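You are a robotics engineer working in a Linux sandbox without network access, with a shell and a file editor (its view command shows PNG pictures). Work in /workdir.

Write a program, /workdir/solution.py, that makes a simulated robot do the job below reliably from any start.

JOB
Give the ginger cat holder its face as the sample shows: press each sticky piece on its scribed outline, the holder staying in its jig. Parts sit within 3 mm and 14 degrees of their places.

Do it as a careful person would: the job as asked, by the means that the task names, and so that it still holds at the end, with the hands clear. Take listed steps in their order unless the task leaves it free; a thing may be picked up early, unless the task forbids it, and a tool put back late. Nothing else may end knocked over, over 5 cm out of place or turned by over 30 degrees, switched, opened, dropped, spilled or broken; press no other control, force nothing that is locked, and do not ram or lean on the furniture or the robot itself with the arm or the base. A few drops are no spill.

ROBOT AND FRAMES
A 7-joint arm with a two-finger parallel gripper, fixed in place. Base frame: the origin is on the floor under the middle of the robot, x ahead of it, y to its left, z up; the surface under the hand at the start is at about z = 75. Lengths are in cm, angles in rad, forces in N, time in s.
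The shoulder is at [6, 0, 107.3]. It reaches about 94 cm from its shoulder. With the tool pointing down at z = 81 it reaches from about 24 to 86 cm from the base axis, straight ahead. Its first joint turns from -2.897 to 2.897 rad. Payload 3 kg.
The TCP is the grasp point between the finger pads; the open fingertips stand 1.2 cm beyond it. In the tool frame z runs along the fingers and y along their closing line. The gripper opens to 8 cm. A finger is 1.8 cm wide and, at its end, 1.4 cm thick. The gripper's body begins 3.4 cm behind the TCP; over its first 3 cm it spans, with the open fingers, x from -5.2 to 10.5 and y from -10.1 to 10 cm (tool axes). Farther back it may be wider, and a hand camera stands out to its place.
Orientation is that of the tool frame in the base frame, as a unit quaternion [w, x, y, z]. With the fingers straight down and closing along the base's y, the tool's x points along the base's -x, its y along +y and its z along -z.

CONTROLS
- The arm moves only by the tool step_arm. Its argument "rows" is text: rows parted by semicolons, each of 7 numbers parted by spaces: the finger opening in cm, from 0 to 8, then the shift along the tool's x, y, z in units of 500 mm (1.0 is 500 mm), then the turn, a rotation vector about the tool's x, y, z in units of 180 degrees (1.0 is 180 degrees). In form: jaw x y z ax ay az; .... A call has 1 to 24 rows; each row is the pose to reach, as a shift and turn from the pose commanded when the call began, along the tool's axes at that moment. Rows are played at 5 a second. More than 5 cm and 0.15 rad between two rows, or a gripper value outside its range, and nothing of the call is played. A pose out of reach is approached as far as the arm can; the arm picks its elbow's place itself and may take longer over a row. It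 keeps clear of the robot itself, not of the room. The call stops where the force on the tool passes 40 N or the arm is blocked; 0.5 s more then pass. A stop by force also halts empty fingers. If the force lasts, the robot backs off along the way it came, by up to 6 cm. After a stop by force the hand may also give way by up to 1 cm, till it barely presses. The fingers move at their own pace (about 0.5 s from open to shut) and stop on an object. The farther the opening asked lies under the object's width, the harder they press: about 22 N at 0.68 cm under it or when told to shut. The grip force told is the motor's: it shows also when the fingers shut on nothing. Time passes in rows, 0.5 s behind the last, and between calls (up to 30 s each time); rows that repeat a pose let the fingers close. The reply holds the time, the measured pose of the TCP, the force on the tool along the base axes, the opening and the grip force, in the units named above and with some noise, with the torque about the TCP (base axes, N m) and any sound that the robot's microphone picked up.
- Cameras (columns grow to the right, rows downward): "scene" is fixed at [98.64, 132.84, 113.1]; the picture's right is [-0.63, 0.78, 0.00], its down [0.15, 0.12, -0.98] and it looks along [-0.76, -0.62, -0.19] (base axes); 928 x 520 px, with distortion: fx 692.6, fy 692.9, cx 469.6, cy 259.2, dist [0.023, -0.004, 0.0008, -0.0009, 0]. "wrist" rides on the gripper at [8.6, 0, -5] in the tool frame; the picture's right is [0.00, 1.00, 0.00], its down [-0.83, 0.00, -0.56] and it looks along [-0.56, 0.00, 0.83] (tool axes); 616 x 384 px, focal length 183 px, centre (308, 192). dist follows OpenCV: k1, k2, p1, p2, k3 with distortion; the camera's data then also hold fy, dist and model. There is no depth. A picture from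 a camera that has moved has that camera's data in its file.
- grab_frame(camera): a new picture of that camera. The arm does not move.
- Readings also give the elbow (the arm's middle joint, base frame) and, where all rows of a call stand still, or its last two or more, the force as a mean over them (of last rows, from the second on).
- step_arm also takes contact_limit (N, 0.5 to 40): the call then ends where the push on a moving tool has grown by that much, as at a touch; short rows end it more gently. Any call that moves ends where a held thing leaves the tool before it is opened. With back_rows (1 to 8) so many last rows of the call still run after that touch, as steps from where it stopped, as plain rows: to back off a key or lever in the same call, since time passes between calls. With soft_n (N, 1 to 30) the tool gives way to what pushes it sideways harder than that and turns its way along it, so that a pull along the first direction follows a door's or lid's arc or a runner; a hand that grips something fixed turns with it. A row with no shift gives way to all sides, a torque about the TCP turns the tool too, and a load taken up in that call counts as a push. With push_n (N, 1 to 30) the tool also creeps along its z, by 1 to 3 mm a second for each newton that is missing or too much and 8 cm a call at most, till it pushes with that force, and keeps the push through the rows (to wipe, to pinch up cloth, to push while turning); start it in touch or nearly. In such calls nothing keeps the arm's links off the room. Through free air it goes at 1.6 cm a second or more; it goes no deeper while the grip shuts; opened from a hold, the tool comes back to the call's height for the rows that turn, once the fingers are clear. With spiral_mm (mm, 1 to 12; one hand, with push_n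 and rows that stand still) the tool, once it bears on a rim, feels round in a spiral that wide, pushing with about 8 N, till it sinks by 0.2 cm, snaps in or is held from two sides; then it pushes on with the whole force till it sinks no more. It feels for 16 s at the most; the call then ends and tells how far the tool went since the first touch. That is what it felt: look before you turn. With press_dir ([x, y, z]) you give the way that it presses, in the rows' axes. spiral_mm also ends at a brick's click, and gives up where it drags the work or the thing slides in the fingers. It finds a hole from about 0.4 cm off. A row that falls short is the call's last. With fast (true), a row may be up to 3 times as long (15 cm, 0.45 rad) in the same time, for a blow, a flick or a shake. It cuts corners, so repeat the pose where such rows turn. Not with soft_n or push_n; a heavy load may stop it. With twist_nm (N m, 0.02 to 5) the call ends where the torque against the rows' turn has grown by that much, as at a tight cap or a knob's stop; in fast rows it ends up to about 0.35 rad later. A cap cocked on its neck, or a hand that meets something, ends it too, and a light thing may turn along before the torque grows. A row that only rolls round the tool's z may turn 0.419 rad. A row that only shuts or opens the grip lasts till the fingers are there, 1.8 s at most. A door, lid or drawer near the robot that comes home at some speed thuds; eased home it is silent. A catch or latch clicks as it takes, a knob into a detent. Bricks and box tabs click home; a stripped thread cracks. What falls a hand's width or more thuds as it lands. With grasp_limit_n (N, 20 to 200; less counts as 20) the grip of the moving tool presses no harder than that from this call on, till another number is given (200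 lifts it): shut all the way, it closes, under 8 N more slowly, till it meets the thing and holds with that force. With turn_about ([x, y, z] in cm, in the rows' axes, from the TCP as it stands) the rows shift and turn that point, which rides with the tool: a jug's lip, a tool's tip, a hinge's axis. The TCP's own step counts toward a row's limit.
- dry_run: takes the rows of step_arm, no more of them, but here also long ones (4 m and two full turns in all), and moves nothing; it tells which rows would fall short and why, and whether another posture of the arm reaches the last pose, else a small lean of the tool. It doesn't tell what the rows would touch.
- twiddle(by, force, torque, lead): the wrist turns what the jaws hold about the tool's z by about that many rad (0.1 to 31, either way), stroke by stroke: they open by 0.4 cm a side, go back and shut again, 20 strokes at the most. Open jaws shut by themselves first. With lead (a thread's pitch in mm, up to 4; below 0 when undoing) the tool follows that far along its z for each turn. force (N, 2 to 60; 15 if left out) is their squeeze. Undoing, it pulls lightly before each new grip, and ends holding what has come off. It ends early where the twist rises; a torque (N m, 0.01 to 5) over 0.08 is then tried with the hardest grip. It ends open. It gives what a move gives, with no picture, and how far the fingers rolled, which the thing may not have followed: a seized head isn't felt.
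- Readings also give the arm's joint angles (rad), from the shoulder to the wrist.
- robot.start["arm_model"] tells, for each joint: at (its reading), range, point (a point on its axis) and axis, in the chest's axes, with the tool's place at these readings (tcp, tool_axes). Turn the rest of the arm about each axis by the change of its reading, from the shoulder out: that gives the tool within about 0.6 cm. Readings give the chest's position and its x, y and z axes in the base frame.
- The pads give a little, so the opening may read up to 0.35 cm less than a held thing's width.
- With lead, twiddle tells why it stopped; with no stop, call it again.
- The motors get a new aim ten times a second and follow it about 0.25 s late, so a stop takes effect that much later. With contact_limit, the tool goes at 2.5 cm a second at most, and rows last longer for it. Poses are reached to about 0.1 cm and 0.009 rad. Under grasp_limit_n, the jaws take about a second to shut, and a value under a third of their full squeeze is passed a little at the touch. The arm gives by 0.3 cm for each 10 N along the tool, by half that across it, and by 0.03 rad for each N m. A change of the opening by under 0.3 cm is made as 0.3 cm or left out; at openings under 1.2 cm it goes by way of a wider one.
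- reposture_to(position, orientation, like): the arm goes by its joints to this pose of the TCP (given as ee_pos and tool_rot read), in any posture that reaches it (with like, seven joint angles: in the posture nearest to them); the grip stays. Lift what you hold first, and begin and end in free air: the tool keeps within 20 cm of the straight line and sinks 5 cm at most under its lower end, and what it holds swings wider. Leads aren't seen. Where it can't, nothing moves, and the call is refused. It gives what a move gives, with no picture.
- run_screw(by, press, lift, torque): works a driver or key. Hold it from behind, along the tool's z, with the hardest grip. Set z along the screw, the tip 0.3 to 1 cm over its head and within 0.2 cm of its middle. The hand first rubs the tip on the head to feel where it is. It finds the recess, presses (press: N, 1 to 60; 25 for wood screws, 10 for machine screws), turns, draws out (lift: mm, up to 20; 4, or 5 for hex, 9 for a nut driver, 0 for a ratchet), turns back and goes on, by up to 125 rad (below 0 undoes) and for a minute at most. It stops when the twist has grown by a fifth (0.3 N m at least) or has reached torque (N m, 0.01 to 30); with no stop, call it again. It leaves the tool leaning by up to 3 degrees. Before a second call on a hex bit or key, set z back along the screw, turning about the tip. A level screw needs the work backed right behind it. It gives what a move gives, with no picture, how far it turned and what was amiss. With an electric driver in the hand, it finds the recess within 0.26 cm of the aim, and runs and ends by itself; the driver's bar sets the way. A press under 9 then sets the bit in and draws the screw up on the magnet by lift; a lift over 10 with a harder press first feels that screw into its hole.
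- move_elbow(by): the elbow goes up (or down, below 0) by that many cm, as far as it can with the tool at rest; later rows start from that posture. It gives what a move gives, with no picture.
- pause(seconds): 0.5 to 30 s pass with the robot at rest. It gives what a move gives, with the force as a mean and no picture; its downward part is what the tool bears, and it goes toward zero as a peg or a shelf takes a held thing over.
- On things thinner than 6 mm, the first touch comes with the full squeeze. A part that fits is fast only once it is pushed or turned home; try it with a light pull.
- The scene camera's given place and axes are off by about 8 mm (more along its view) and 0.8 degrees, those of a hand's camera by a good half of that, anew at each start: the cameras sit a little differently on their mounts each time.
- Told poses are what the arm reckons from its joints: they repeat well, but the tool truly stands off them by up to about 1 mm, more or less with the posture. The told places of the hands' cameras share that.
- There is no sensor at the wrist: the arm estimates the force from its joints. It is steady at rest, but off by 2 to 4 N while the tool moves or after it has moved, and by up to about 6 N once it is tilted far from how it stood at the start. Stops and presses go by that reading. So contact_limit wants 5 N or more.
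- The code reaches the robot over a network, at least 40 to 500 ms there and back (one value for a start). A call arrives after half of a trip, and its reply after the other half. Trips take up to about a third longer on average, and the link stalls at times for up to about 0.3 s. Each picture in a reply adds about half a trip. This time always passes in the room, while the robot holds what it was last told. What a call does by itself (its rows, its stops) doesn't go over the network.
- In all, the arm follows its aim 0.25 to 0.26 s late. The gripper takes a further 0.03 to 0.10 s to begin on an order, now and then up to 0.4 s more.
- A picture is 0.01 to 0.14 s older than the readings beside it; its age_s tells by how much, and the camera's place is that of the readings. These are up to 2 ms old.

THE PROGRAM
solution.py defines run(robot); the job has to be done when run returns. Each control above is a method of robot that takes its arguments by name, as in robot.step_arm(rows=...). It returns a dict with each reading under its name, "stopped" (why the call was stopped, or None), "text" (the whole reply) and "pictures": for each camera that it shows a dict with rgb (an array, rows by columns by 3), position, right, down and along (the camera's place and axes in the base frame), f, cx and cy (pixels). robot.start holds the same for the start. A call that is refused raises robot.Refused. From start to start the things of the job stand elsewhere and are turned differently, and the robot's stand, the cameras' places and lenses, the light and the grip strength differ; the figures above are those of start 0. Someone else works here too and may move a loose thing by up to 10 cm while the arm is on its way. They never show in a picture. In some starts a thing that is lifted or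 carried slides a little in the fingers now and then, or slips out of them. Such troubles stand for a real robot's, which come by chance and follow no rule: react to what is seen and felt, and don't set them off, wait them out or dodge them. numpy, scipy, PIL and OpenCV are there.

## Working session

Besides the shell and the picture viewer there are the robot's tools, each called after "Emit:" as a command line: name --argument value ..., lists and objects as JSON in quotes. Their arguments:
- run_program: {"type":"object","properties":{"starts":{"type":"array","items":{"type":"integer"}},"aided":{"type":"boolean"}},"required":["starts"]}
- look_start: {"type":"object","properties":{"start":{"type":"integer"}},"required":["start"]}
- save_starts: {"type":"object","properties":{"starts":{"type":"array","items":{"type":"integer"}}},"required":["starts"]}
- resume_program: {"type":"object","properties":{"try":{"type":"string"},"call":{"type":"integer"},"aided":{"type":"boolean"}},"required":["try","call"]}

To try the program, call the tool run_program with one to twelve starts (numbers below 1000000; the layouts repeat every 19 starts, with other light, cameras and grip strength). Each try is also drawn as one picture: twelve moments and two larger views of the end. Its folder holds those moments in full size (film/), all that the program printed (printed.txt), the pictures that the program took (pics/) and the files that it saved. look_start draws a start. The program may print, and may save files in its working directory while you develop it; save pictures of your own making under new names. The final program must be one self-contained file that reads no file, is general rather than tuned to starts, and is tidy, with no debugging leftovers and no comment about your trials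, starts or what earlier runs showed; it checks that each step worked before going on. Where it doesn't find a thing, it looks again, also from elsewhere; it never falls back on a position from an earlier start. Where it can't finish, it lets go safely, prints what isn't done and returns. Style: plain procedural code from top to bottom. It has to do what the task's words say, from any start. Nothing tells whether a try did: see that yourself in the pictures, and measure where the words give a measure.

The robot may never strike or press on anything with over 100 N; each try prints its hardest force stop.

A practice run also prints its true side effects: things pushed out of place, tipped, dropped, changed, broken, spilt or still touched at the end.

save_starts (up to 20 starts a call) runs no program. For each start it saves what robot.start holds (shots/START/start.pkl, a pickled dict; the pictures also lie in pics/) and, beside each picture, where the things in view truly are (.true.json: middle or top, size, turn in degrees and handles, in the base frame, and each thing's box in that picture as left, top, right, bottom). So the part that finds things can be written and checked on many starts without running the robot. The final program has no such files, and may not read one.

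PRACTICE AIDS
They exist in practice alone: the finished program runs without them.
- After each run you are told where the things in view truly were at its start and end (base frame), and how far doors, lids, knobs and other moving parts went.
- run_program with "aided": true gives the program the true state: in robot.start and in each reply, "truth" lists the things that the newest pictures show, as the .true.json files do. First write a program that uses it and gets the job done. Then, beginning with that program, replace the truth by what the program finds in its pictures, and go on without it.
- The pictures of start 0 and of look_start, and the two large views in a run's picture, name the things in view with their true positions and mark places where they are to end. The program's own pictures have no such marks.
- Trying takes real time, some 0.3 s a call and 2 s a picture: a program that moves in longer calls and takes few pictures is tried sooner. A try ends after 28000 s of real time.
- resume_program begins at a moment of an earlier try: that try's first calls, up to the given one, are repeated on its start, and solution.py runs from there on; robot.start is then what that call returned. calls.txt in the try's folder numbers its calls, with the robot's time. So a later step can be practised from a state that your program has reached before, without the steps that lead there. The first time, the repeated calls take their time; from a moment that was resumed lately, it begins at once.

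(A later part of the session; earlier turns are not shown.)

```bash
cd /workdir && sed -n 330,660p main.py
```

```text
        yaw = np.angle(np.vdot((nominal - nominal.mean(0)) @ [1, 1j], outlines @ [1, 1j]))
    centre = outlines.mean(0) - rot2(yaw) @ nominal.mean(0)
    if np.abs(fit.fun[:-6]).reshape(len(pics), -1).mean(1).max() > 0.6:
        return False
    grid = plane_grid(centre, top, 5.2, .04, yaw)
    pattern = np.median([sample(remounted(pic, mount), dark, grid) for pic, dark in zip(pics, darks)], 0)
    state.update(mount=mount, holder=np.array([*centre, yaw]), outlines=(outlines - centre) @ rot2(yaw),
                 pattern=pattern - cv2.GaussianBlur(pattern, (0, 0), 6))
    return True


def match_marks(state, pic, dark, ground, reach):
    """Lays the holder's stitches and outlines over a picture: how well they agree, and x, y, yaw and rise."""
    step, top, pattern, last = .04, state['top'], state['pattern'], state['holder']
    tries = []
    for yaw in last[2] + np.linspace(-5, 5, 5) * reach * DEG:
        score = cv2.matchTemplate(sample(pic, dark, plane_grid(last, top, 5.2 + reach, step, yaw)), pattern, cv2.TM_CCORR)
        _, value, _, at = cv2.minMaxLoc(score)
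        tries.append((value, np.array([*(last[:2] + rot2(yaw) @ (np.array(at) - len(score) // 2) * step), yaw, 0])))
    pose = max(tries, key=lambda t: t[0])[1]
    strong = pattern > .3 * pattern.max()
    points = plane_grid(np.zeros(2), top, 5.2, step)[strong][None, :, :2]
    free = np.eye(4)
    free[3, :2] = (last[:2] - pic['position'][:2]) / (top - pic['position'][2])

    def agreement(v):
        x, y, yaw, rise = pose + v @ free
        seen = sample(pic, dark, at_height(points @ rot2(yaw).T + [x, y], top + rise))[0]
        return seen @ pattern[strong] / (1 + 4 * rise ** 2)

    pose = pose + climb(agreement, [.03, .03, .01, .05]) @ free
    grid = plane_grid(pose, top + pose[3], 5.2, step, pose[2])
    visible = sample(pic, ground, grid) > .5
    if visible.mean() < .1:
        return 0, pose
    return np.nan_to_num(np.corrcoef(sample(pic, dark, grid)[visible], pattern[visible])[0, 1]), pose


def track_holder(state, pic):
    """Updates the holder's pose, and the picture's height over it; tells whether the holder was found."""
    seen = marks(pic)
    near, far = (match_marks(state, pic, *seen, reach) for reach in (.24, .8))
    score, pose = far if far[0] > max(near[0] + .1, .5) else near
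    if score < .4 or abs(pose[3]) > .25:
        return False
    state['holder'] = pose[:3]
    pic['position'] = pic['position'] - [0, 0, pose[3]]
    return True


# ---------------------------------------------------------------- seeing the pieces

def likeness(pic, kind):
    """An image that is higher by about 1 on pieces of a kind than beside them."""
    if kind not in pic:
        r, g, b = np.moveaxis(np.log(cv2.GaussianBlur(pic['rgb'].astype(np.float32), (0, 0), .6) + 8), -1, 0)
        u, v = r - g, b - g
        if KINDS[kind].hue is None:
            pic[kind] = 2 * g - 2 * ramp(v, -.24, .1) - 3 * ramp(v, -.35, -.8) - 3 * np.maximum(abs(u - .03) - .08, 0)
        else:
            hue_u, hue_v = KINDS[kind].hue
            pic[kind] = ramp(hue_u * u + hue_v * v - abs(hue_u * v - hue_v * u), 0, hue_u ** 2 + hue_v ** 2)
    return pic[kind]


def far_side(pic, points, normals):
    """Where a piece shows its upper edge against the ground; elsewhere it shows its lower one."""
    return np.sum((pic['position'][:2] - points) * normals, 1) < 0


def clearness(pic, kind, pose):
    """How well the weakest parts of a piece's edge show, from about 0 to 1."""
    points, normals = rim_at(kind, pose)
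    pairs = np.array([at_height(points - .2 * normals, pose[2] + THICK),
                      at_height(points + .2 * normals, pose[2] + THICK * far_side(pic, points, normals))])
    inside, outside = sample(pic, likeness(pic, kind), pairs)
    contrast = np.minimum(np.minimum(inside, np.median(inside)) - outside, 1)
    return np.sort(uniform_filter1d(contrast, 5, mode='wrap'))[:len(contrast) // 16].mean()


def spot_pieces(pic, kind, near, z, half, count):
    """Rough poses of what looks like a piece lying at about this height, the best first."""
    step, pad = .1, 18
    grid = plane_grid(near, z + THICK / 2, half + pad * step, step)
    image = cv2.GaussianBlur(sample(pic, likeness(pic, kind), grid), (0, 0), .6)
    size = len(image) - 2 * pad
    points, normals = (a[np.linspace(0, len(a), 14, endpoint=False).astype(int)] for a in RIMS[kind])
    turns = np.arange(0, KINDS[kind].period - 1e-6, 7.5 * DEG)
    scores = []
    for turn in turns:
        inner, outer = (np.int32(np.round((points + w * normals) @ rot2(turn).T / step)) + pad for w in (-.17, .22))
        contrast = np.minimum([image[j:j + size, i:i + size] - image[l:l + size, k:k + size]
                               for (i, j), (k, l) in zip(inner, outer)], 1)
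        scores.append((contrast.mean(0) + contrast.min(0)) / 2)
    best = np.argmax(scores, 0)
    return [np.array([*grid[row + pad, column + pad, :2], z, turns[best[row, column]]])
            for value, (row, column) in peaks(np.max(scores, 0), count, 10) if value > .15]


def trace_edge(pic, kind, pose):
    """A piece's edge as seen round a pose: its heights, its pixels and its weighted normals."""
    points, normals = rim_at(kind, pose)
    heights = THICK * far_side(pic, points, normals)
    uv, beside = (project(pic, at_height(points + w * normals @ rot2(np.pi / 2), pose[2] + heights)) for w in (0, .01))
    outward = (beside - uv) @ rot2(np.pi / 2) / np.linalg.norm(beside - uv, axis=1, keepdims=True)
    steps = np.linspace(-3, 4, 15)
    profiles = at_pixels(likeness(pic, kind), uv[:, None] + outward[:, None] * steps[:, None])
    fall = np.maximum(-np.diff(profiles, axis=1), 0) ** 2
    strength = fall.sum(1, keepdims=True) + 1e-6
    offsets = fall @ (steps[1:] + steps[:-1])[:, None] / 2 / strength
    return heights, uv + outward * offsets, outward, np.minimum(np.sqrt(strength[:, 0] / np.median(strength)), 1)


def fit_piece(pics, kind, pose):
    """Refines a pose on the edge that shows, which blur may swell; with two views its height as well."""
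    free = np.eye(4)[[True, True, len(pics) > 1, kind != 'eye']]
    for _ in range(4):
        edges = [trace_edge(pic, kind, pose) for pic in pics]

        def misses(v):
            moved, rows = pose + v[1:] @ free, [v[1:]]
            for pic, (heights, seen, outward, weights) in zip(pics, edges):
                shown = project(pic, at_height(rim_at(kind, moved)[0], moved[2] + heights))
                rows.append(weights * (np.sum((shown - seen) * outward, 1) + v[0]))
            return np.concatenate(rows)

        step = least_squares(misses, np.zeros(len(free) + 1), loss='soft_l1', f_scale=.4, max_nfev=12).x
        pose = pose + np.clip(step[1:], -.4, .4) @ free
    return pose


def piece_near(pic, kind, near, half):
    """The piece nearest to an expected pose, with the yaw that is nearest to that pose's; or None."""
    found = []
    for pose in spot_pieces(pic, kind, near, near[2], half, 3):
        pose = fit_piece([pic], kind, turned_towards(pose, near[3], KINDS[kind].period))
        if clearness(pic, kind, pose) > .33:
            found.append(pose)
    return min(found, key=lambda pose: np.linalg.norm(pose[:2] - near[:2]), default=None)


def pieces_in(state, pics, kind, near, half):
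    """The loose pieces that show in both of two views, the clearest first."""
    found = []
    for rough in spot_pieces(pics[0], kind, near, state['top'], half, 20):
        if to_holder(state, rough)[0] < -7:
            continue
        ray = np.append(rough[:3] + [0, 0, THICK / 2] - pics[0]['position'], 0)
        along_ray = [rough + ray * rise / ray[2] for rise in np.arange(-1.6, .7, .1)]
        pose = fit_piece(pics, kind, max(along_ray, key=lambda pose: clearness(pics[1], kind, pose)))
        clear = [clearness(pic, kind, pose) for pic in pics]
        if min(clear) > .25 and sum(clear) > .7 and -1.5 < pose[2] - state['top'] < .9:
            if not is_mounted(state, kind, pose) and not is_among(pose, [other for _, other in found]):
                found.append((sum(clear), pose))
    return [pose for _, pose in sorted(found, key=lambda entry: -entry[0])]


# ---------------------------------------------------------------- choosing a grip

def across(kind, twist):
    """A piece's width between the fingers, and where the middle of that width lies."""
    spread = RIMS[kind][0] @ rot2(twist)[:, 1]
    return np.ptp(spread), (spread.max() + spread.min()) / 2


def grip_pose(kind, piece, grip):
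    yaw = piece[3] + grip.twist
    xy = piece[:2] + rot2(yaw) @ [grip.ahead, across(kind, grip.twist)[1]]
    return hand_with(at_height(xy, piece[2] - grip.sink), EDGE, yaw, grip.lean)


def grips_for(kind):
    """The grips that close square on a side of the piece."""
    corners = np.array(KINDS[kind].corners) @ [1, 1j]
    twists = np.arange(0, 180, 15) * DEG if kind == 'eye' else np.angle(corners - np.roll(corners, 1))
    ways = [(0, .88), (0, .4), (0, 1.35), (20 * DEG, .35)]
    if kind == 'whisker':
        twists = [0]
        ways += [(0, -.4), (0, 2.15), (0, -.85), (0, 2.6), (0, -1.05), (20 * DEG, -.85), (20 * DEG, -1.05)]
    return [Grip(twist + half, *way) for way in ways for twist in twists for half in (0, np.pi)]


def obstacles(state, piece):
    """Points along the upper edges of what stands round a piece."""
    pieces = mounted(state)
    pieces += [(kind, pose) for kind in KINDS for pose in state['loose'][kind] if not is_among(pose, [piece])]
    blocks = [(from_holder(state, SILHOUETTE), state['top']), (from_holder(state, JIG), state['top'] - .4)]
    blocks += [(SQUARE * KINDS[kind].post @ rot2(post[3]).T + post[:2], post[2])
               for kind in KINDS for post in state['posts'][kind]]
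    return np.vstack([at_height(rim_at(kind, pose)[0], pose[2] + THICK) for kind, pose in pieces] +
                     [at_height(np.vstack(np.linspace(xy, np.roll(xy, 1, 0), 60)), z) for xy, z in blocks])


def opening_for(state, kind, piece, grip):
    return across(kind, grip.twist)[0] + (1 if on_post(state, piece) else .45 if over_holder(state, piece) else .7)


def room_for(state, points, kind, piece, grip, opening):
    """How far the fingers stay from all obstacles in this grip; far below 0 if the hand can't get there."""
    hand = grip_pose(kind, piece, grip)
    if abs(wrap(hand[3] - easy_yaw(hand))) > WRIST_RANGE or hits_easel(state, hand):
        return -9
    if (within_reach(hand) != hand).any() or grip.lean and piece[2] < state['top'] - .3:
        return -9
    x, y, z = ((points[points[:, 2] > piece[2] + .15] - hand[:3]) @ hand_axes(*hand[3:])).T
    depth = EDGE[2] - z
    apart = np.max([abs(x) - FINGER[0], abs(y) - opening / 2 - FINGER[1], -3 * depth], 0)
    return np.min(apart - .2 * np.maximum(depth - THICK, 0), initial=1)


def plan_transfer(state, slot, piece):
    """A grip, and the turn from the slot's pose at which to lay the piece; or else a free post to park it on."""
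    kind, points = slot.kind, obstacles(state, piece)
    flips = (0, np.pi) if kind == 'whisker' else (0,)
    targets = [(flip, None) for flip in flips]
    if not on_post(state, piece):
        targets += [(flip, post) for flip in flips for post in state['posts'][kind][-2:]]
    own = [slot.grip._replace(twist=slot.grip.twist + flip) for flip in flips]
    plans = []
    for grip in own + grips_for(kind):
        room = room_for(state, points, kind, piece, grip, opening_for(state, kind, piece, grip))
        yaw = piece[3] + grip.twist
        failures = sum(is_among(piece, [at]) and abs(wrap(at[3] - yaw)) < .5 and abs(ahead - grip.ahead) < .3
                       for at, ahead in state['failed'])
        for flip, post in targets:
            target = (place_of(state, slot) if post is None else post) + [0, 0, 0, flip]
            slack = across(kind, grip.twist)[0] + KINDS[kind].slack
            least = min(room, room_for(state, points, kind, target, grip, slack), .2)
            score = 3 * least - .5 * failures
            if post is None:
                score += .3 if grip is own[flips.index(flip)] else .08
            score -= .02 * abs(grip.ahead - FINGER[0]) + .05 * grip.lean + .001 * abs(wrap(yaw - easy_yaw(piece)))
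            plans.append((score, grip, flip, post))
    score, *plan = max(plans, key=lambda plan: plan[0])
    return plan if score > -5 else None


# ---------------------------------------------------------------- moving the arm

def note(state, reply):
    w, x, y, z = reply['tool_rot']
    axes = Rotation.from_quat([x, y, z, w]).as_matrix()
    hand = np.array([*reply['ee_pos'], np.arctan2(axes[1, 0], axes[0, 0]), np.arcsin(-axes[2, 0])])
    state.update(hand=hand, axes=axes, gap=reply['finger_gap'], stopped=reply.get('stopped'),
                 force=np.array(reply.get('mean force', reply['force'])))


def path_through(poses, step):
    """Evenly spaced hand poses from the first of some to the last, within the wrist's range."""
    poses = [np.array([*pose[:3], easy_yaw(pose) + wrap(pose[3] - easy_yaw(pose)), pose[4]]) for pose in poses]
    path = []
    for start, end in zip(poses, poses[1:]):
        rows = max(1, np.linalg.norm((end - start)[:3]) / step, np.linalg.norm((end - start)[3:]) / .135)
        path += list(np.linspace(start, end, int(np.ceil(rows)) + 1)[1:])
    return path or poses


def move(robot, state, *goals, jaw=None, step=3.5, rest=1, **options):
    """Goes through hand poses; tells whether it got there without a stop."""
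    if jaw is not None:
        state['jaw'] = jaw
    path = path_through([state['hand'], *goals], step)
    path += [path[-1]] * rest
    for first in range(0, len(path), 24):
        rows = []
        for pose in path[first:first + 24]:
            shift = state['axes'].T @ (pose[:3] - state['hand'][:3])
            turn = Rotation.from_matrix(state['axes'].T @ hand_axes(*pose[3:])).as_rotvec()
            rows.append(' '.join('%.6f' % v for v in (state['jaw'], *shift / 50, *turn / np.pi)))
        reply = robot.step_arm(rows=';'.join(rows), **options)
        note(state, reply)
        if reply['stopped'] or np.linalg.norm(state['hand'][:3] - pose[:3]) > 1.5:
            return False
    return True


def settle(robot, state, goal, step):
    """Goes down to a pose, feeling its way, and takes out what the arm falls short; False at a touch."""
    for _ in range(2):
        if not move(robot, state, goal, step=step, contact_limit=6):
            return False
        if np.abs(state['hand'] - goal)[:3].max() < .09:
            break
    return True


def raised(hand, z):
    return np.array([hand[0], hand[1], max(hand[2], z), hand[3], hand[4]])


def route(state, goal, height):
    """Up, across and down: the fingertips cross this high over the holder, or higher to clear the easel."""
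    for z in state['top'] + EDGE[2] + height + np.arange(0, 12, 2):
        up, over = raised(state['hand'], z), raised(goal, z)
        if not any(hits_easel(state, hand) for hand in path_through([up, over], 1)):
            break
    return [pose for pose, end in ((up, state['hand']), (over, goal)) if pose[2] > end[2] + .05] + [goal]


def travel(robot, state, goal, height, **options):
    """A move through free air, as far as the arm reaches."""
    held = holding(state)
    if state['hand'][2] < state['top'] + 2.2:
        move(robot, state, raised(state['hand'], state['top'] + 2.6), step=1)
    move(robot, state, *route(state, goal, height), **options)
    if state['stopped'] and held and not holding(state):
        move(robot, state, *route(state, goal, height), **options)
    if state['stopped']:
        raise Trouble('the arm was stopped on its way')


def set_jaw(robot, state, opening):
    move(robot, state, jaw=opening, rest=2)


def holding(state):
    return state['jaw'] + .1 < state['gap'] < 2


def look(robot, state):
    """A picture of the hand camera, placed in the frame of the arm's readings."""
    pic = dict(robot.grab_frame(camera='wrist')['pictures']['wrist'])
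    state['offsets'].append(pic['position'] - state['hand'][:3] - state['axes'] @ CAMERA)
    pic['position'] = pic['position'] - np.median(state['offsets'], 0)
    return dict(remounted(pic, state['mount']), raw=pic)


def look_from(robot, state, x, y, height, yaw, lean=0.0):
    """Looks from a place in the holder's frame; empty fingers are opened out of the way."""
    camera = at_height(from_holder(state, (x, y)), state['top'] + height)
    goal = within_reach(hand_with(camera, CAMERA, state['holder'][2] + yaw, lean))
```

```bash
cd /workdir && sed -n 660,1000p main.py
```

```text
    goal = within_reach(hand_with(camera, CAMERA, state['holder'][2] + yaw, lean))
    travel(robot, state, goal, 5.3, jaw=None if holding(state) else 8)
    return look(robot, state)


# ---------------------------------------------------------------- the job

def find_holder(robot, state):
    """Finds the holder roughly: in the scene camera, then from above."""
    for swing in (0, -50 * DEG, 50 * DEG):
        scene = robot.grab_frame(camera='scene')['pictures']['scene']
        for spot in ginger_spots(scene, state['top']):
            xy = spot - rot2(bearing(spot)) @ [8, 0]
            goal = within_reach(np.array([*xy, state['top'] + 24, bearing(spot) + np.pi + swing, 0]))
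            if move(robot, state, raised(state['hand'], goal[2]), goal):
                score, pose = match_silhouette(look(robot, state), spot, state['top'], 24)
                if score > .65:
                    state['holder'] = pose
                    return
    raise Trouble('the ginger holder was not found')


def learn_holder(robot, state):
    """Calibrates the hand camera on the holder and feels the holder's height."""
    for _ in range(3):
        find_holder(robot, state)
        pics = [look_from(robot, state, *view) for view in CALIBRATION_VIEWS]
        if not calibrate(state, pics):
            continue
        pic = look_from(robot, state, *CLOSE_VIEW)
        if not track_holder(state, pic):
            continue
        pics.append(pic)
        touch = hand_with(at_height(from_holder(state, (.9, 0)), state['top']), EDGE, state['holder'][2])
        set_jaw(robot, state, 0)
        if move(robot, state, touch + .3 * UP, step=.4, contact_limit=6):
            if move(robot, state, touch - .6 * UP, step=.05, contact_limit=5):
                continue
        state['top'] = state['hand'][2] - EDGE[2]
        move(robot, state, state['hand'] + 2 * UP)
        if calibrate(state, pics):
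            return
    raise Trouble('the outlines on the holder could not be measured')


def view_face(robot, state, view=FACE_VIEWS[0]):
    """A picture of the holder from above. The holder is looked for anew if it has been moved."""
    for _ in range(3):
        pic = look_from(robot, state, *view)
        if track_holder(state, pic):
            return pic
        relocate_holder(robot, state)
    raise Trouble('the holder was lost from view')


def relocate_holder(robot, state):
    for view in ((0, -6, 22, -90 * DEG), (6, 0, 22, 0)):
        score, pose = match_silhouette(look_from(robot, state, *view), state['holder'], state['top'], 20)
        if score > .5:
            state['holder'] = pose
            return
    find_holder(robot, state)


def search_pieces(robot, state, x, y, half=19):
    """Adds the pieces round a place in the holder's frame to the lists of loose ones."""
    pics = [look_from(robot, state, max(x, 3) + dx, y - 2, 17, -90 * DEG, -15 * DEG) for dx in (-3, 3)]
    for kind, loose in state['loose'].items():
        found = pieces_in(state, pics, kind, from_holder(state, (x, y)), half)
        loose += [pose for pose in sorted(found, key=lambda pose: not on_post(state, pose)) if not is_among(pose, loose)]


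def search_stray(robot, state, kind):
    """Looks for a piece that was lost on the way, and lists it as the next one to take."""
    known = list(state['loose'][kind])
    search_pieces(robot, state, *to_holder(state, state['let go at']), 9)
    new = sorted(state['loose'][kind][len(known):], key=lambda pose: (not over_holder(state, pose), over_jig(state, pose)))
    state['loose'][kind] = new[:1] + known + new[1:]


def measure_piece(robot, state, slot, pose):
    """The exact pose of a piece that was seen from afar; None if it is not there."""
    period = KINDS[slot.kind].period
    if over_holder(state, pose):
        pose = turned_towards(np.array([*pose[:2], state['top'], pose[3]]), state['holder'][2] + slot.turn, period)
        return piece_near(view_face(robot, state), slot.kind, pose, 1)
    liked = {'whisker': easy_yaw(pose), 'eye': state['rest yaw']}.get(slot.kind, state['holder'][2])
    pose = turned_towards(pose, liked, period)
    if on_post(state, pose):
        pose[2] = state['top'] + POST_RISE
    above = hand_with(at_height(pose[:2], state['top'] + 9.5), CAMERA - [1.5, 0, 0], pose[3] + slot.grip.twist)
    while hits_easel(state, above):
        above[2] += 1
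    travel(robot, state, within_reach(above), 1.8, jaw=across(slot.kind, 0)[0] + 1)
    return piece_near(look(robot, state), slot.kind, pose, 1.5)


def next_piece(robot, state, slot):
    """The pose of a loose piece for this slot, measured just now; None if the search finds none."""
    for place in (None, *SEARCH_PLACES):
        if place:
            search_pieces(robot, state, *place)
        while state['loose'][slot.kind]:
            rough = state['loose'][slot.kind].pop(0)
            if sum(is_among(rough, [at]) for at, _ in state['failed']) > 3:
                continue
            piece = measure_piece(robot, state, slot, rough)
            if piece is not None and not is_mounted(state, slot.kind, piece):
                if slot.kind in ('ear', 'nose') and on_post(state, piece):
                    state['rest yaw'] = piece[3]
                return piece
    return None


def put_back(robot, state, height=CARRY):
    """Lets go of what is held, where it was taken."""
    if move(robot, state, *route(state, state['taken at'] + .5 * UP, height), step=2.5):
        move(robot, state, state['taken at'], step=.15, contact_limit=5)
    set_jaw(robot, state, state['gap'] + .4)
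    move(robot, state, raised(state['hand'], state['top'] + 3), step=.6)


def comes_free(robot, state):
    """Twists a piece loose from the holder and lifts it a little; tells whether the holder stayed behind."""
    hand, before = state['hand'], state['holder']
    twist = np.array([0, 0, 0, 5 * DEG, 0])
    move(robot, state, hand + twist + .03 * UP, hand - twist + .1 * UP, hand + twist + .25 * UP, hand + .7 * UP, step=.2)
    if track_holder(state, look(robot, state)) and error(state['holder'] - before) < 1.2:
        return True
    state['holder'] = before
    return False


def pick(robot, state, kind, piece, grip):
    """Grips a piece; unless it is on a post, the fingertips feel for the ground. Gives the grip made, or None."""
    width, opening = across(kind, grip.twist)[0], opening_for(state, kind, piece, grip)
    posted, known = on_post(state, piece), over_holder(state, piece)
    goal = grip_pose(kind, piece, grip._replace(sink=KINDS[kind].sink + .06 * (grip.lean > 0) if posted else 0))
    ready = goal + (max(piece[2], state['top']) + 1 - piece[2]) * UP
    travel(robot, state, ready, 2.5, jaw=opening, step=2.5)
    if posted:
        arrived = settle(robot, state, goal, .35)
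    else:
        arrived = (settle(robot, state, goal + (.45 if known else .8) * UP, .35)
                   and not move(robot, state, goal - .7 * UP, step=.06, contact_limit=5)
                   and state['hand'][2] - goal[2] < (.16 if known else .5))
    if arrived:
        edge = state['hand'][:3] + state['axes'] @ EDGE
        made = grip._replace(ahead=((edge[:2] - piece[:2]) @ rot2(goal[3]))[0],
                             sink=piece[2] - edge[2] if posted or known else 0)
        state['taken at'] = state['hand']
        set_jaw(robot, state, max(width - KINDS[kind].squeeze, 0))
        if holding(state) and abs(state['gap'] - width + .05) < .17:
            if not over_jig(state, piece) or comes_free(robot, state):
                return made
            put_back(robot, state, 0)
            return None
        set_jaw(robot, state, opening)
    move(robot, state, raised(state['hand'], ready[2] + .5), step=1)
    return None


def carry(robot, state, goal):
    """Carries the held piece low to a hand pose; tells whether it is still held."""
    start = state['hand']
    near = np.linalg.norm((goal - start)[:2]) < 1 and abs(wrap(goal[3] - start[3])) < .5
    up, *way = route(state, goal, .6 if near else CARRY)
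    if move(robot, state, up, step=1, rest=0) and way:
        move(robot, state, *way, step=2.5)
    back = (start - state['hand'])[:2]
    state['let go at'] = state['hand'][:2] + back * min(1, 3 / (np.linalg.norm(back) + .01))
    if holding(state) and state['stopped']:
        raise Trouble('the arm was stopped on its way')
    return holding(state)


def lay(robot, state, slot, grip, flip, post):
    """Lets the held piece go just over its outline or a post; tells whether it got that far."""
    def goal():
        target = place_of(state, slot) if post is None else post
        return grip_pose(slot.kind, target + [0, 0, 0, flip], grip._replace(sink=min(grip.sink, 0) - .06))

    if not carry(robot, state, goal() + .55 * UP):
        return False
    if post is None and not track_holder(state, look(robot, state)):
        view_face(robot, state)
        if not carry(robot, state, goal() + .55 * UP):
            return False
    if np.linalg.norm((goal() - state['hand'])[:2]) > .2:
        move(robot, state, goal() + .5 * UP, step=.5)
    settle(robot, state, goal(), .15)
    state['let go at'] = state['hand'][:2]
    set_jaw(robot, state, across(slot.kind, grip.twist)[0] + KINDS[slot.kind].slack)
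    move(robot, state, state['hand'] + .4 * UP, state['hand'] + 1.6 * UP, step=.4)
    return True


def pieces_on_face(robot, state, slots):
    """The poses of the pieces on or close by some slots. What does not show is looked for from a second place."""
    found = {}
    for view in FACE_VIEWS:
        missing = [slot for slot in slots if slot not in found]
        if missing:
            pic = view_face(robot, state, view)
            poses = [piece_near(pic, slot.kind, place_of(state, slot), .9) for slot in missing]
            found.update((slot, pose) for slot, pose in zip(missing, poses) if pose is not None)
    return found


def piece_as_laid(robot, state, slot):
    """The pose of the piece on or close by a slot, or None. If in doubt, it is looked at from above."""
    pic = look(robot, state)
    piece = piece_near(pic, slot.kind, place_of(state, slot), .9) if track_holder(state, pic) else None
    if piece is not None and error(offset_from(state, slot, piece)) < (.4 if slot.grip.lean else .55):
        return piece
    return pieces_on_face(robot, state, [slot]).get(slot)


def press(robot, state, slot, piece):
    """Presses a piece on with the shut fingertips; tells whether the force was reached."""
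    yaw, lean = state['holder'][2] + slot.turn + slot.grip.twist, slot.grip.lean
    spot = at_height(piece[:2] + rot2(yaw) @ slot.spot, state['top'] + THICK)
    touch = hand_with(spot, EDGE if lean else EDGE * [0, 0, 1], yaw, lean)
    if np.linalg.norm((touch - state['hand'])[:3]) > 3:
        travel(robot, state, touch + 1.3 * UP, 2.5)
    move(robot, state, raised(touch, state['hand'][2]), touch + .5 * UP, jaw=0, step=.6, rest=2)
    idle = state['force']
    move(robot, state, touch + .1 * UP, step=.2, rest=0)
    push = SPRING * PRESS_FORCE * (UP + SKEW * np.append(rot2(bearing(touch))[:, 0], [0, 0, 0]))
    move(robot, state, touch, touch - push, step=.15, rest=7)
    force = (state['force'] - idle)[2]
    move(robot, state, state['hand'] + push, state['hand'] + push + 2.1 * UP, step=.5)
    return force > .6 * PRESS_FORCE


def transfer(robot, state, slot, piece):
    """Takes a piece to its outline and gives its pose there. Otherwise it ends in the list of loose ones."""
    plan = plan_transfer(state, slot, piece)
    wanted, flip, post = plan or (slot.grip, 0, None)
    grip = pick(robot, state, slot.kind, piece, wanted) if plan else None
    if grip is None:
        state['failed'].append((piece + [0, 0, 0, wanted.twist], wanted.ahead))
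        if is_among(piece, [place_of(state, slot)]):
            return pieces_on_face(robot, state, [slot]).get(slot)
        state['loose'][slot.kind].insert(0, piece)
        return None
    if on_post(state, piece):
        state['posts'][slot.kind].append(piece)
    laid = lay(robot, state, slot, grip, flip, post)
    if laid and post is not None:
        state['posts'][slot.kind] = [other for other in state['posts'][slot.kind] if other is not post]
        state['loose'][slot.kind].insert(0, post)
        return None
    piece = piece_as_laid(robot, state, slot) if laid else None
    if piece is None:
        search_stray(robot, state, slot.kind)
    return piece


def mount_piece(robot, state, slot, piece, limit):
    """Brings a piece onto a slot, sets it right until its error is under a limit, and presses it."""
    for _ in range(4):
        if piece is None:
            piece = next_piece(robot, state, slot)
        if piece is None:
            return False
        if error(offset_from(state, slot, piece)) > limit:
            piece = transfer(robot, state, slot, piece)
        if piece is not None and error(offset_from(state, slot, piece)) <= limit:
            return press(robot, state, slot, piece)
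    return False


def make_face(robot, state):
    """Mounts piece after piece and checks the face each time. What is off or has shifted gets another turn."""
    turns, found = dict.fromkeys(FACE, 0), {}
    while to_do := [slot for slot in FACE if slot not in state['pressed'] and turns[slot] < len(LIMITS)]:
        current = to_do[0]
        limit = LIMITS[turns[current]]
        turns[current] += 1
        state['lying'].pop(current, None)
        pressed = mount_piece(robot, state, current, found.get(current), limit - .1)
        found = pieces_on_face(robot, state, [slot for slot in FACE if turns[slot]])
        state['lying'] = {slot: offset_from(state, slot, piece) for slot, piece in found.items()}
        if pressed and current in state['lying'] and error(state['lying'][current]) < limit:
            state['pressed'][current] = state['lying'][current]
        state['pressed'] = {slot: offset for slot, offset in state['pressed'].items() if slot in state['lying']
                            and error(state['lying'][slot] - offset) < .35 and error(state['lying'][slot]) < .97}


def run(robot):
    state = {'jaw': 8.0, 'top': TABLE + JIG_HEIGHT, 'mount': np.zeros(6), 'offsets': [], 'failed': [],
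             'loose': {kind: [] for kind in KINDS}, 'posts': {kind: [] for kind in KINDS}, 'lying': {}, 'pressed': {}}
    note(state, robot.start)
    try:
        learn_holder(robot, state)
        state['rest yaw'] = state['holder'][2]
        make_face(robot, state)
    except (Trouble, robot.Refused) as trouble:
        print('Stopped:', trouble)
    if holding(state) and 'taken at' in state:
        put_back(robot, state)
    move(robot, state, raised(state['hand'], state['top'] + 18), step=2)
    missing = [slot.name for slot in FACE if slot not in state['pressed']]
    print('Not done: ' + ', '.join(missing) if missing else 'All nine pieces are pressed on their outlines.')
```

```bash
cd /workdir && cat dev/wrap.py dev/exp9.py && cat dev/calls.py dev/show.py dev/lib.py && ls runs | tail -12
```

```text
# ---- development wrapper
import pickle as _pickle, time as _time
_T0 = _time.time(); _CAP = 900
np.set_printoptions(precision=2, suppress=True, linewidth=200)
_LOG = []; _S = {}; _T = []
class _Robot:
    def __init__(s, r): s.r = r; s.start = r.start; s.Refused = r.Refused; s.n = 0
    def __getattr__(s, name):
        def call(**k):
            s.n += 1
            if s.n > 700: raise RuntimeError('too many calls')
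            if _time.time() - _T0 > _CAP: raise RuntimeError('real time cap')
            t0 = _time.time(); rep = getattr(s.r, name)(**k); wall = _time.time() - t0
            st = _S.get('st', {})
            _LOG.append(dict(n=s.n, wall=wall, name=name, args=k, reply=rep, st={a: (b.copy() if hasattr(b, 'copy') else b) for a, b in st.items() if a in ('hand', 'axes', 'holder', 'mount', 'top', 'gap', 'jaw')}))
            if 'clock' in rep: _S['t'] = rep['clock']
            _S['n'] = s.n
            if rep.get('stopped') and 'as much as was asked' not in rep['stopped']: print('STOP', s.n, rep['stopped'][:60]); _T.append('STOP %d %s' % (s.n, rep['stopped'][:90]))
            if 'sound' in rep.get('text', '').lower(): print('   SOUND', s.n, [l for l in rep['text'].split('\n') if 'sound' in l.lower()])
            return rep
        return call
def _rel(st, p):
    return None if p is None else np.r_[to_holder(st, p), p[2], wrap(p[3] - st['holder'][2]) / DEG]
def _trace(name, show):
    f = globals()[name]
    def g(*a, **k):
        r = f(*a, **k)
        t = show(r, *a)
        if t: _T.append('%3d %5.1f %s %s' % (_S.get('n', 0), _S.get('t', 0), name, t))
        return r
    globals()[name] = g
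_note = note
def note(st, rep):
    _S['st'] = st; _note(st, rep)
def _miss(st, sl, p):
    if p is None: return 'None'
    e = p - place_of(st, sl)
    return '%s %.0f H%s' % (e[:2] @ rot2(st['holder'][2]), wrap(e[3]) / DEG, st['holder'] * [1, 1, 57.3])
_trace('calibrate', lambda r, st, p: '%s m%s H%s top %.2f dev %.2f' % (r, st['mount'] * [1, 1, 1, 57, 57, 57], st['holder'] * [1, 1, 57.3], st['top'], abs(st['outlines'] - [(f.x, f.y) for f in FACE]).max() if r else 0))
_trace('search_pieces', lambda r, ro, st, x, y, *h: '(%.0f %.0f) ' % (x, y) + ' '.join('%s:%s' % (k, ' '.join(str(_rel(st, p).round(1)[:3]) for p in v)) for k, v in st['loose'].items()))
_trace('measure_piece', lambda r, ro, st, sl, p: '%s %s' % (sl.name, _rel(st, r)))
_trace('pick', lambda r, ro, st, *a: '%s gap %.2f' % (r and np.array(r) * [57.3, 57.3, 1, 1], st['gap']))
_trace('plan_transfer', lambda r, st, sl, p: '' if r and r[2] is None and r[0][1:] == sl.grip[1:] and on_post(st, p) else str(r and (np.array(r[0]) * [57.3, 57.3, 1, 1], r[1], r[2] is not None)))
_trace('comes_free', lambda r, *a: '' if r else 'STUCK')
_trace('put_back', lambda r, *a: 'PUT BACK')
_trace('lay', lambda r, *a: '' if r else 'LOST')
_trace('mount_piece', lambda r, ro, st, sl, p, lim: '%s %s lim %.2f' % (sl.name, r, lim))
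_trace('next_piece', lambda r, ro, st, sl: ' '.join('%d:%.2f' % (FACE.index(k), error(v)) for k, v in st['lying'].items()))
_trace('piece_as_laid', lambda r, ro, st, sl: _miss(st, sl, r))
_trace('press', lambda r, ro, st, *a: '%s %s' % (np.array(_LOG[-2]['reply'].get('mean force', [0, 0, 0])) - _LOG[-4]['reply'].get('mean force', [0, 0, 0]), '' if r else 'WEAK'))
_trace('track_holder', lambda r, *a: '' if r else 'FAILED')
_run = run
def run(robot):
    try: (_experiment if '_experiment' in globals() else _run)(_Robot(robot))
    except RuntimeError as e: print('DEV', e)
    finally:
        st = _S['st']
        open('trace.txt', 'w').write('\n'.join(_T) + '\n')
        print('wall %.0f' % (_time.time() - _T0), {k: sum((' %s ' % k) in t for t in _T) for k in ('search_pieces', 'measure_piece', 'pick', 'lay', 'press', 'track_holder')})
        print('errors', ' '.join('%.2f' % error(v) for v in st['lying'].values()))
        _pickle.dump(dict(log=_LOG, start=robot.start, st=dict(st, **{a: {k.name: v for k, v in st[a].items()} for a in ('lying', 'pressed')})), open('log.pkl', 'wb'))

# ---- development: lets pieces fall on purpose
_CAP = 1800
_carry = carry; _D = {}
def carry(robot, state, goal):
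    if 'rng' not in _D: _D.update(rng=np.random.default_rng(int(abs(state['holder'][0]) * 1e5)), seen=set())
    k = len(state['pressed']); start = state['hand']; far = np.linalg.norm((goal - start)[:2]) > 8
    if far and k not in _D['seen']:
        _D['seen'].add(k)
        if _D['rng'].random() < .5:
            up, *way = route(state, goal, CARRY); move(robot, state, up, step=1, rest=0)
            path = path_through([state['hand'], way[0]], 2.5); i = int(_D['rng'].integers(0, len(path))); path = (path + [path[-1]] * 2)[:i + 3]
            rows = []
            for j, pose in enumerate(path):
                shift = state['axes'].T @ (pose[:3] - state['hand'][:3]); turn = Rotation.from_matrix(state['axes'].T @ hand_axes(*pose[3:])).as_rotvec()
                rows.append(' '.join('%.6f' % v for v in (state['jaw'] if j <= i else state['gap'] + 1, *shift / 50, *turn / np.pi)))
            note(state, robot.step_arm(rows=';'.join(rows))); set_jaw(robot, state, state['jaw'])
            back = (start - state['hand'])[:2]; state['let go at'] = state['hand'][:2] + back * min(1, 3 / (np.linalg.norm(back) + .01))
            _T.append('%3d DROP %s row %d hand %s' % (_S['n'], FACE[k].name, i, to_holder(state, state['hand'])))
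            return False
    return _carry(robot, state, goal)
import sys,pickle,numpy as np
sys.path.insert(0,'/workdir'); import main as M
np.set_printoptions(precision=2,suppress=True,linewidth=200,floatmode='fixed',sign=' ')
D=pickle.load(open('runs/%s/log.pkl'%sys.argv[1],'rb')); L=D['log']; t=0
for e in L:
    r=e['reply']; c=r.get('clock',t); d=c-t; t=c
    if int(sys.argv[2])<=e['n']<=int(sys.argv[3]):
        if e['name']=='grab_frame': print(e['n'],'pic'); continue
        s=dict(e['st']); M.note(s,r); h=s['hand']; ed=h[:3]+s['axes']@M.EDGE
        print(e['n'],'r%d'%len(e['args']['rows'].split(';')),'x%.1f'%(e['wall']/d),np.r_[M.to_holder(s,ed),ed[2]-s['top']],'%.0f'%(M.wrap(h[3]-s['holder'][2])*57.3),'jaw %.2f %.2f'%(s['jaw'],s['gap']),'F',s['force'].round(0).astype(int),'STOP' if r['stopped'] else '')
import sys,pickle,numpy as np,cv2
run=sys.argv[1]; L=pickle.load(open('runs/%s/log.pkl'%run,'rb'))['log']
np.set_printoptions(precision=2,suppress=True,linewidth=200)
if sys.argv[2]=='t':
    for e in L:
        if int(sys.argv[3])<=e['n']<=int(sys.argv[4]):
            r=e['reply']; a={k:v for k,v in e['args'].items() if k!='rows'}
            print(e['n'],e['name'],len(e['args'].get('rows','').split(';')),a,r.get('clock'),r.get('ee_pos'),r.get('force'),r.get('finger_gap'),r.get('grasp_force'),(r.get('stopped') or '')[:90], r['text'].split('\n')[0][:200] if len(sys.argv)>5 else '')
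else:
    crop=eval(sys.argv[3]); sc=float(sys.argv[4]); cols=int(sys.argv[5]); ims=[]
    for n in map(int,sys.argv[6:]):
        e=[e for e in L if e['n']>=n and e['name']=='grab_frame'][0]
        im=list(e['reply']['pictures'].values())[0]['rgb'][...,::-1]
        if crop: im=im[crop[1]:crop[3],crop[0]:crop[2]]
        im=cv2.resize(im,None,fx=sc,fy=sc,interpolation=cv2.INTER_CUBIC); cv2.putText(im,str(e['n']),(5,20),0,.7,(255,255,255),2); ims.append(im)
    while len(ims)%cols: ims.append(ims[0]*0)
    cv2.imwrite('/tmp/a.png',np.vstack([np.hstack(ims[k:k+cols]) for k in range(0,len(ims),cols)]))
import sys,pickle,json,numpy as np,cv2
sys.path.insert(0,'/workdir')
import main as M
np.set_printoptions(precision=2,suppress=True,linewidth=200)
def load(run):
    D=pickle.load(open('/workdir/runs/%s/log.pkl'%run,'rb')); st=D['st']; off=np.median(st['offsets'],0)
    pics={}
    for e in D['log']:
        if e['name']=='grab_frame' and 'wrist' in e['reply']['pictures']:
            p=dict(e['reply']['pictures']['wrist']); p['position']=p['position']-off
            pics[e['n']]=dict(M.remounted(p,st['mount']),raw=p,st=dict(st,**e['st']))
    return D,st,pics
017_start8
017_start9
018_start1
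018_start12
018_start13
018_start14
018_start15
018_start16
018_start17
018_start18
018_start2
018_start7
```

```bash
cd /workdir && wc -l runs/018_start*/trace.txt && sed -n 1,140p runs/018_start12/trace.txt | cut -c1-200
```

```text
   126 runs/018_start1/trace.txt
   142 runs/018_start12/trace.txt
    78 runs/018_start13/trace.txt
    48 runs/018_start14/trace.txt
   218 runs/018_start15/trace.txt
   172 runs/018_start16/trace.txt
    84 runs/018_start17/trace.txt
   134 runs/018_start18/trace.txt
   235 runs/018_start2/trace.txt
   149 runs/018_start7/trace.txt
  1386 total
 13  16.6 calibrate True m[-0.03  0.25 -0.73 -0.29  0.12  0.15] H[17.26 55.93 -0.22] top 76.20 dev 0.01
 19  25.9 calibrate True m[ 0.02  0.32 -0.78 -0.18  0.02 -0.09] H[17.25 55.93 -0.07] top 76.26 dev 0.00
 23  31.6 search_pieces (15 0) ear:[19.1  4.5 76.5] [14.3  4.6 76.3] nose:[16.2  9.4 76.4] eye:[12.6  9.4 76.4] [19.7  9.2 76.5] whisker:[12.4 -0.8 76.4] [16.  -0.9 76.5] [19.6 -0.9 76.6] [23.2 -1.  7
 25  35.8 measure_piece left ear [19.09  4.46 76.46 -0.77]
 28  40.2 pick [ 0.   20.    0.38  0.14] gap 1.30
 35  48.8 piece_as_laid [-0.11 -0.02] 0 H[17.26 55.92 -0.07]
 39  57.4 press [-0.4   0.49 16.13] 
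 39  57.4 mount_piece left ear True lim 0.67
 43  64.1 measure_piece left eye [12.62  9.34 76.46 -0.12]
 43  64.1 next_piece 0:0.15
 46  68.3 pick [-15.     0.     0.88  -0.  ] gap 1.19
STOP 50 stopped in row 4: the force on the tool passed its limit at 40 N (the readings are from af
 53  76.7 piece_as_laid [0.01 0.09] 0 H[17.23 55.97 -0.18]
 57  85.3 press [-0.16 -1.37 16.84] 
 57  85.3 mount_piece left eye True lim 0.67
 61  90.0 measure_piece lower left whisker [ 12.45  -0.9   76.46 -90.48]
 61  90.0 next_piece 0:0.12 1:0.25
 64  94.3 pick [ 0.    0.    0.85 -0.05] gap 0.32
 71 103.8 piece_as_laid [0.01 0.02] 0 H[17.22 56.   -0.17]
 75 112.4 press [ 0.04 -0.6  16.66] 
 75 112.4 mount_piece lower left whisker True lim 0.67
 79 118.3 measure_piece upper left whisker [ 16.01  -0.89  76.46 -90.78]
 79 118.3 next_piece 0:0.14 1:0.27 2:0.04
 82 122.8 pick [ 0.   20.   -0.91 -0.01] gap 0.32
 85 DROP upper left whisker row 0 hand [10.52  0.05]
 85 126.0 lay LOST
 89 129.6 search_pieces (14 0) ear:[14.3  4.6 76.3] nose:[16.2  9.4 76.4] eye:[19.8  9.2 76.5] whisker:[19.6 -0.9 76.6] [23.2 -1.  76.6] [14.3 -0.9 75.8]
 91 131.7 measure_piece upper left whisker [ 14.25  -0.96  75.79 -81.37]
 91 131.7 next_piece 0:0.14 1:0.27 2:0.04
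 91 131.7 plan_transfer (array([ 0.  ,  0.  , -1.05,  0.  ]), 0, True)
 95 137.4 pick None gap 1.19
 97 138.7 measure_piece upper left whisker [ 14.25  -0.97  75.79 -81.29]
 97 138.7 next_piece 0:0.14 1:0.27 2:0.04
 97 138.7 plan_transfer (array([0. , 0. , 2.6, 0. ]), 0, True)
101 145.0 pick None gap 1.19
103 146.6 measure_piece upper left whisker [ 14.25  -0.99  75.79 -81.42]
103 146.6 next_piece 0:0.14 1:0.27 2:0.04
103 146.6 plan_transfer (array([0. , 0. , 2.6, 0. ]), 0, True)
107 153.2 pick None gap 1.19
107 153.2 mount_piece upper left whisker False lim 0.67
113 161.9 measure_piece upper left whisker [ 14.23  -0.98  75.79 -81.31]
113 161.9 next_piece 0:0.22 1:0.33 2:0.10
113 161.9 plan_transfer (array([ 0.  ,  0.  , -1.05,  0.  ]), 0, True)
118 169.3 pick None gap 1.19
120 170.9 measure_piece upper left whisker [ 19.62  -0.9   76.46 -90.5 ]
120 170.9 next_piece 0:0.22 1:0.33 2:0.10
120 170.9 plan_transfer (array([ 0.  , 20.  , -1.05,  0.  ]), 0, False)
123 175.1 pick [ 0.   20.   -1.12  0.02] gap 0.32
130 183.9 piece_as_laid [0.01 0.05] 2 H[17.24 55.94 -0.25]
134 192.7 press [-1.01  2.24 17.1 ] 
134 192.7 mount_piece upper left whisker True lim 0.73
138 199.3 measure_piece nose [16.18  9.37 76.46 -0.71]
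138 199.3 next_piece 0:0.15 1:0.27 2:0.05 3:0.20
141 203.5 pick [ 0.    0.    0.92 -0.01] gap 0.94
148 211.9 piece_as_laid [-0.03  0.03] -1 H[17.22 55.9  -0.04]
152 220.3 press [-0.3   0.61 19.91] 
152 220.3 mount_piece nose True lim 0.67
156 227.1 measure_piece right ear [14.28  4.58 76.46 -0.45]
156 227.1 next_piece 0:0.15 1:0.27 2:0.05 3:0.20 4:0.11
159 231.3 pick [0.   0.   0.89 0.07] gap 1.30
162 DROP right ear row 0 hand [8.13 3.5 ]
162 235.0 lay LOST
166 239.7 search_pieces (11 4) ear:[12.5  4.3 75.7] nose: eye:[19.7  9.2 76.5] whisker:[23.2 -1.  76.6] [14.3 -0.9 75.8] [ 6.1  0.3 76. ]
168 243.5 measure_piece right ear [12.54  4.31 75.66 -2.62]
168 243.5 next_piece 0:0.15 1:0.27 2:0.05 3:0.20 4:0.11
168 243.5 plan_transfer (array([0.  , 0.  , 0.88, 0.  ]), 0, False)
172 251.9 pick [0.   0.   0.86 0.  ] gap 1.30
179 259.5 piece_as_laid [0.02 0.01] 2 H[17.28 55.88 -0.12]
183 267.9 press [-1.27  1.63 19.6 ] 
183 267.9 mount_piece right ear True lim 0.67
187 274.8 measure_piece right eye [19.69  9.3  76.46  0.22]
187 274.8 next_piece 0:0.20 1:0.29 2:0.06 3:0.20 4:0.14 5:0.31
190 279.0 pick [15.    0.    0.87  0.02] gap 1.19
197 287.4 piece_as_laid [-0.04 -0.05] 0 H[17.33 55.9  -0.19]
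201 296.0 press [ 0.82  1.   16.56] 
201 296.0 mount_piece right eye True lim 0.67
205 302.4 measure_piece lower right whisker [ 23.21  -0.98  76.46 -90.29]
205 302.4 next_piece 0:0.16 1:0.26 2:0.05 3:0.19 4:0.12 5:0.28 6:0.03
208 306.6 pick [ 0.    0.    0.88 -0.07] gap 0.32
211 DROP lower right whisker row 3 hand [11.   -2.06]
211 310.4 lay LOST
215 314.3 search_pieces (14 -2) ear: nose: eye: whisker:[14.3 -0.8 75.8] [ 6.1  0.4 76. ] [14.7 -2.5 75.8]
217 317.0 measure_piece lower right whisker [  14.61   -2.51   75.82 -127.62]
217 317.0 next_piece 0:0.16 1:0.26 2:0.05 3:0.19 4:0.12 5:0.28 6:0.03
217 317.0 plan_transfer (array([0. , 0. , 2.6, 0. ]), 0, False)
221 326.1 pick [0.   0.   2.61 0.  ] gap 0.32
228 335.9 piece_as_laid [0.   0.01] 1 H[17.26 55.83  0.35]
232 345.0 press [-1.96 -0.99 19.46] 
232 345.0 mount_piece lower right whisker True lim 0.67
236 349.6 measure_piece upper right whisker None
240 352.6 search_pieces (15 0) ear: nose: eye: whisker:[13.9 -0.7 75.7] [ 5.6  0.6 75.1]
242 355.7 measure_piece upper right whisker None
246 358.7 search_pieces (15 11) ear: nose: eye: whisker:[13.9 -0.7 75.8] [ 4.3 30.7 75.3]
248 361.9 measure_piece upper right whisker None
252 366.1 search_pieces (15 -11) ear: nose: eye: whisker:[13.9 -0.7 75.7]
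256 370.7 search_pieces (3 0) ear: nose: eye: whisker:[-0.1  3.2 75.7] [13.9 -0.7 75.9]
258 374.8 measure_piece upper right whisker None
262 379.6 search_pieces (27 0) ear: nose: eye: whisker:[13.8 -0.7 75.5]
266 384.5 search_pieces (2 -12) ear: nose: eye: whisker:
270 389.1 search_pieces (2 12) ear: nose: eye: whisker:
270 389.1 next_piece 0:0.16 1:0.28 2:0.04 3:0.19 4:0.11 5:0.27 6:0.03 7:0.09
270 389.1 mount_piece upper right whisker False lim 0.67
278 399.6 search_pieces (15 0) ear: nose: eye: whisker:[14.  -0.7 75.8]
282 403.6 search_pieces (15 11) ear: nose: eye: whisker:[14.  -0.7 75.8] [ 5.  29.5 75.5]
284 406.7 measure_piece upper right whisker None
288 410.9 search_pieces (15 -11) ear: nose: eye: whisker:[13.9 -0.7 75.7]
292 415.2 search_pieces (3 0) ear: nose: eye: whisker:[14.  -0.7 75.7] [-0.1  3.2 75.5]
294 419.4 measure_piece upper right whisker None
298 424.2 search_pieces (27 0) ear: nose: eye: whisker:[13.9 -0.7 75.6]
302 429.1 search_pieces (2 -12) ear: nose: eye: whisker:[13.8 -0.8 76. ] [ 6.   0.6 75.5] [-0.1  3.4 75.8]
304 432.0 measure_piece upper right whisker None
306 435.7 measure_piece upper right whisker None
310 440.4 search_pieces (2 12) ear: nose: eye: whisker:[ 6.1  4.  75.2]
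312 442.5 measure_piece upper right whisker None
312 442.5 next_piece 0:0.15 1:0.25 2:0.04 3:0.15 4:0.12 5:0.27 6:0.07 7:0.10
312 442.5 mount_piece upper right whisker False lim 0.73
320 452.3 search_pieces (15 0) ear: nose: eye: whisker:[13.9 -0.7 75.8] [ 5.6  0.5 75.2]
322 455.2 measure_piece upper right whisker None
326 458.2 search_pieces (15 11) ear: nose: eye: whisker:[13.9 -0.8 75.7] [ 5.2 29.  75.5]
328 461.9 measure_piece upper right whisker None
332 466.9 search_pieces (15 -11) ear: nose: eye: whisker:[13.9 -0.6 75.7]
336 471.4 search_pieces (3 0) ear: nose: eye: whisker:[13.9 -0.7 75.8] [-0.1  3.2 75.7]
338 475.4 measure_piece upper right whisker None
342 480.2 search_pieces (27 0) ear: nose: eye: whisker:[13.9 -0.7 75.6]
346 485.1 search_pieces (2 -12) ear: nose: eye: whisker:[13.8 -0.8 76. ]
350 489.6 search_pieces (2 12) ear: nose: eye: whisker:[ 6.1  4.  75.2]
352 491.7 measure_piece upper right whisker None
352 491.7 next_piece 0:0.13 1:0.19 2:0.09 3:0.16 4:0.19 5:0.19 6:0.11 7:0.10
352 491.7 mount_piece upper right whisker False lim 0.80
360 501.6 search_pieces (15 0) ear: nose: eye: whisker:[13.9 -0.7 75.8]
364 505.8 search_pieces (15 11) ear: nose: eye: whisker:[13.9 -0.7 75.7] [ 4.3 30.9 75.3] [ 6.1  0.3 75.9]
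366 509.6 measure_piece upper right whisker None
368 512.2 measure_piece upper right whisker None
372 515.5 search_pieces (15 -11) ear: nose: eye: whisker:[13.9 -0.7 75.8]
376 520.8 search_pieces (3 0) ear: nose: eye: whisker:[13.9 -0.7 75.8]
380 525.7 search_pieces (27 0) ear: nose: eye: whisker:[13.9 -0.7 75.6]
384 530.6 search_pieces (2 -12) ear: nose: eye: whisker:[-0.   3.4 75.8]
386 534.7 measure_piece upper right whisker None
390 539.5 search_pieces (2 12) ear: nose: eye: whisker:[ 6.1  4.  75.3]
392 541.5 measure_piece upper right whisker None
```

```bash
cd /workdir && python3 dev/calls.py 018_start12 43 57 && python3 dev/show.py 018_start12 t 46 52 v; grep -h STOP runs/018_start*/trace.txt | cut -c1-120; for r in runs/018_start*; do echo $r; grep -c . $r/trace.txt; ls $r; done | head -30
```

```text
43 pic
44 r5 x0.9 [ 13.47   9.10   1.21] -15 jaw 2.30 2.27 F [ 0 -3  1] 
45 r4 x1.3 [ 13.47   9.10   0.20] -15 jaw 2.30 2.27 F [-1 -2  2] 
46 r3 x3.1 [ 13.47   9.10   0.20] -15 jaw 1.00 1.19 F [-1 -2  2] 
47 r2 x1.7 [ 13.48   9.05   1.57] -15 jaw 1.00 1.19 F [-1  0  0] 
48 r9 x1.5 [-1.00  0.54  0.49] -15 jaw 1.00 1.19 F [-1 -1  1] 
49 pic
50 r4 x1.3 [-0.91  0.52  0.30] -15 jaw 1.00 0.97 F [ 0 -1  2] STOP
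51 r3 x2.2 [-0.90  0.48  0.07] -15 jaw 1.65 1.66 F [ 0 -1  0] 
52 r6 x1.2 [-0.92  0.53  1.69] -15 jaw 1.65 1.66 F [ 0 -1 -2] 
53 pic
54 r5 x0.9 [-0.93  0.52  0.81] -15 jaw 0.00 0.00 F [ 1  0  2] 
55 r3 x2.5 [-0.94  0.50  0.41] -15 jaw 0.00 0.00 F [ 0  0  2] 
56 r15 x1.6 [-0.91  0.54  0.25] -15 jaw 0.00 0.00 F [ 1 -1 18] 
57 r8 x1.2 [-0.99  0.59  2.44] -15 jaw 0.00 0.00 F [-1  0 -2] 
46 step_arm 3 {} 68.3 [29.83, 65.29, 77.69] [-0.8, -1.8, 1.9] 1.19 9.5  clock: 68.3
47 step_arm 2 {} 69.3 [29.84, 65.24, 79.06] [-1.4, 0.5, 0.0] 1.19 9.5  clock: 69.3
48 step_arm 9 {} 71.6 [15.36, 56.7, 77.97] [-1.2, -0.6, 1.0] 1.19 9.5  clock: 71.6
49 grab_frame 1 {'camera': 'wrist'} None None None None None  taken
50 step_arm 4 {'contact_limit': 6} 73.3 [15.46, 56.67, 77.78] [-0.3, -0.9, 1.7] 0.97 0.0 stopped in row 4: the force on the tool passed its limit at 40 N (the readings are from af clock: 73.3
51 step_arm 3 {} 74.9 [15.47, 56.63, 77.55] [0.0, -0.5, 0.3] 1.66 0.0  clock: 74.9
52 step_arm 6 {} 76.7 [15.45, 56.68, 79.17] [-0.1, -0.6, -1.5] 1.66 0.0  clock: 76.7
STOP 50 stopped in row 4: the force on the tool passed its limit at 40 N (the readings are from af
STOP 118 stopped in row 2: the force on the tool passed its limit at 40 N (the readings are from af
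STOP 293 stopped in row 8: the held thing left the tool; the commanded pose is now the measured one
STOP 336 stopped in row 1: the held thing left the tool; the commanded pose is now the measured one
STOP 371 stopped in row 15: the force on the tool passed its limit at 40 N (the readings are from a
STOP 72 stopped in row 8: the held thing left the tool; the commanded pose is now the measured one
STOP 507 stopped in row 2: the force on the tool passed its limit at 40 N (the readings are from af
runs/018_start1
126
calls.txt
film
film.png
log.pkl
pics
printed.txt
solution.py
trace.txt
runs/018_start12
142
calls.txt
film
film.png
log.pkl
pics
printed.txt
solution.py
trace.txt
runs/018_start13
78
calls.txt
film
film.png
log.pkl
pics
printed.txt
solution.py
trace.txt
```

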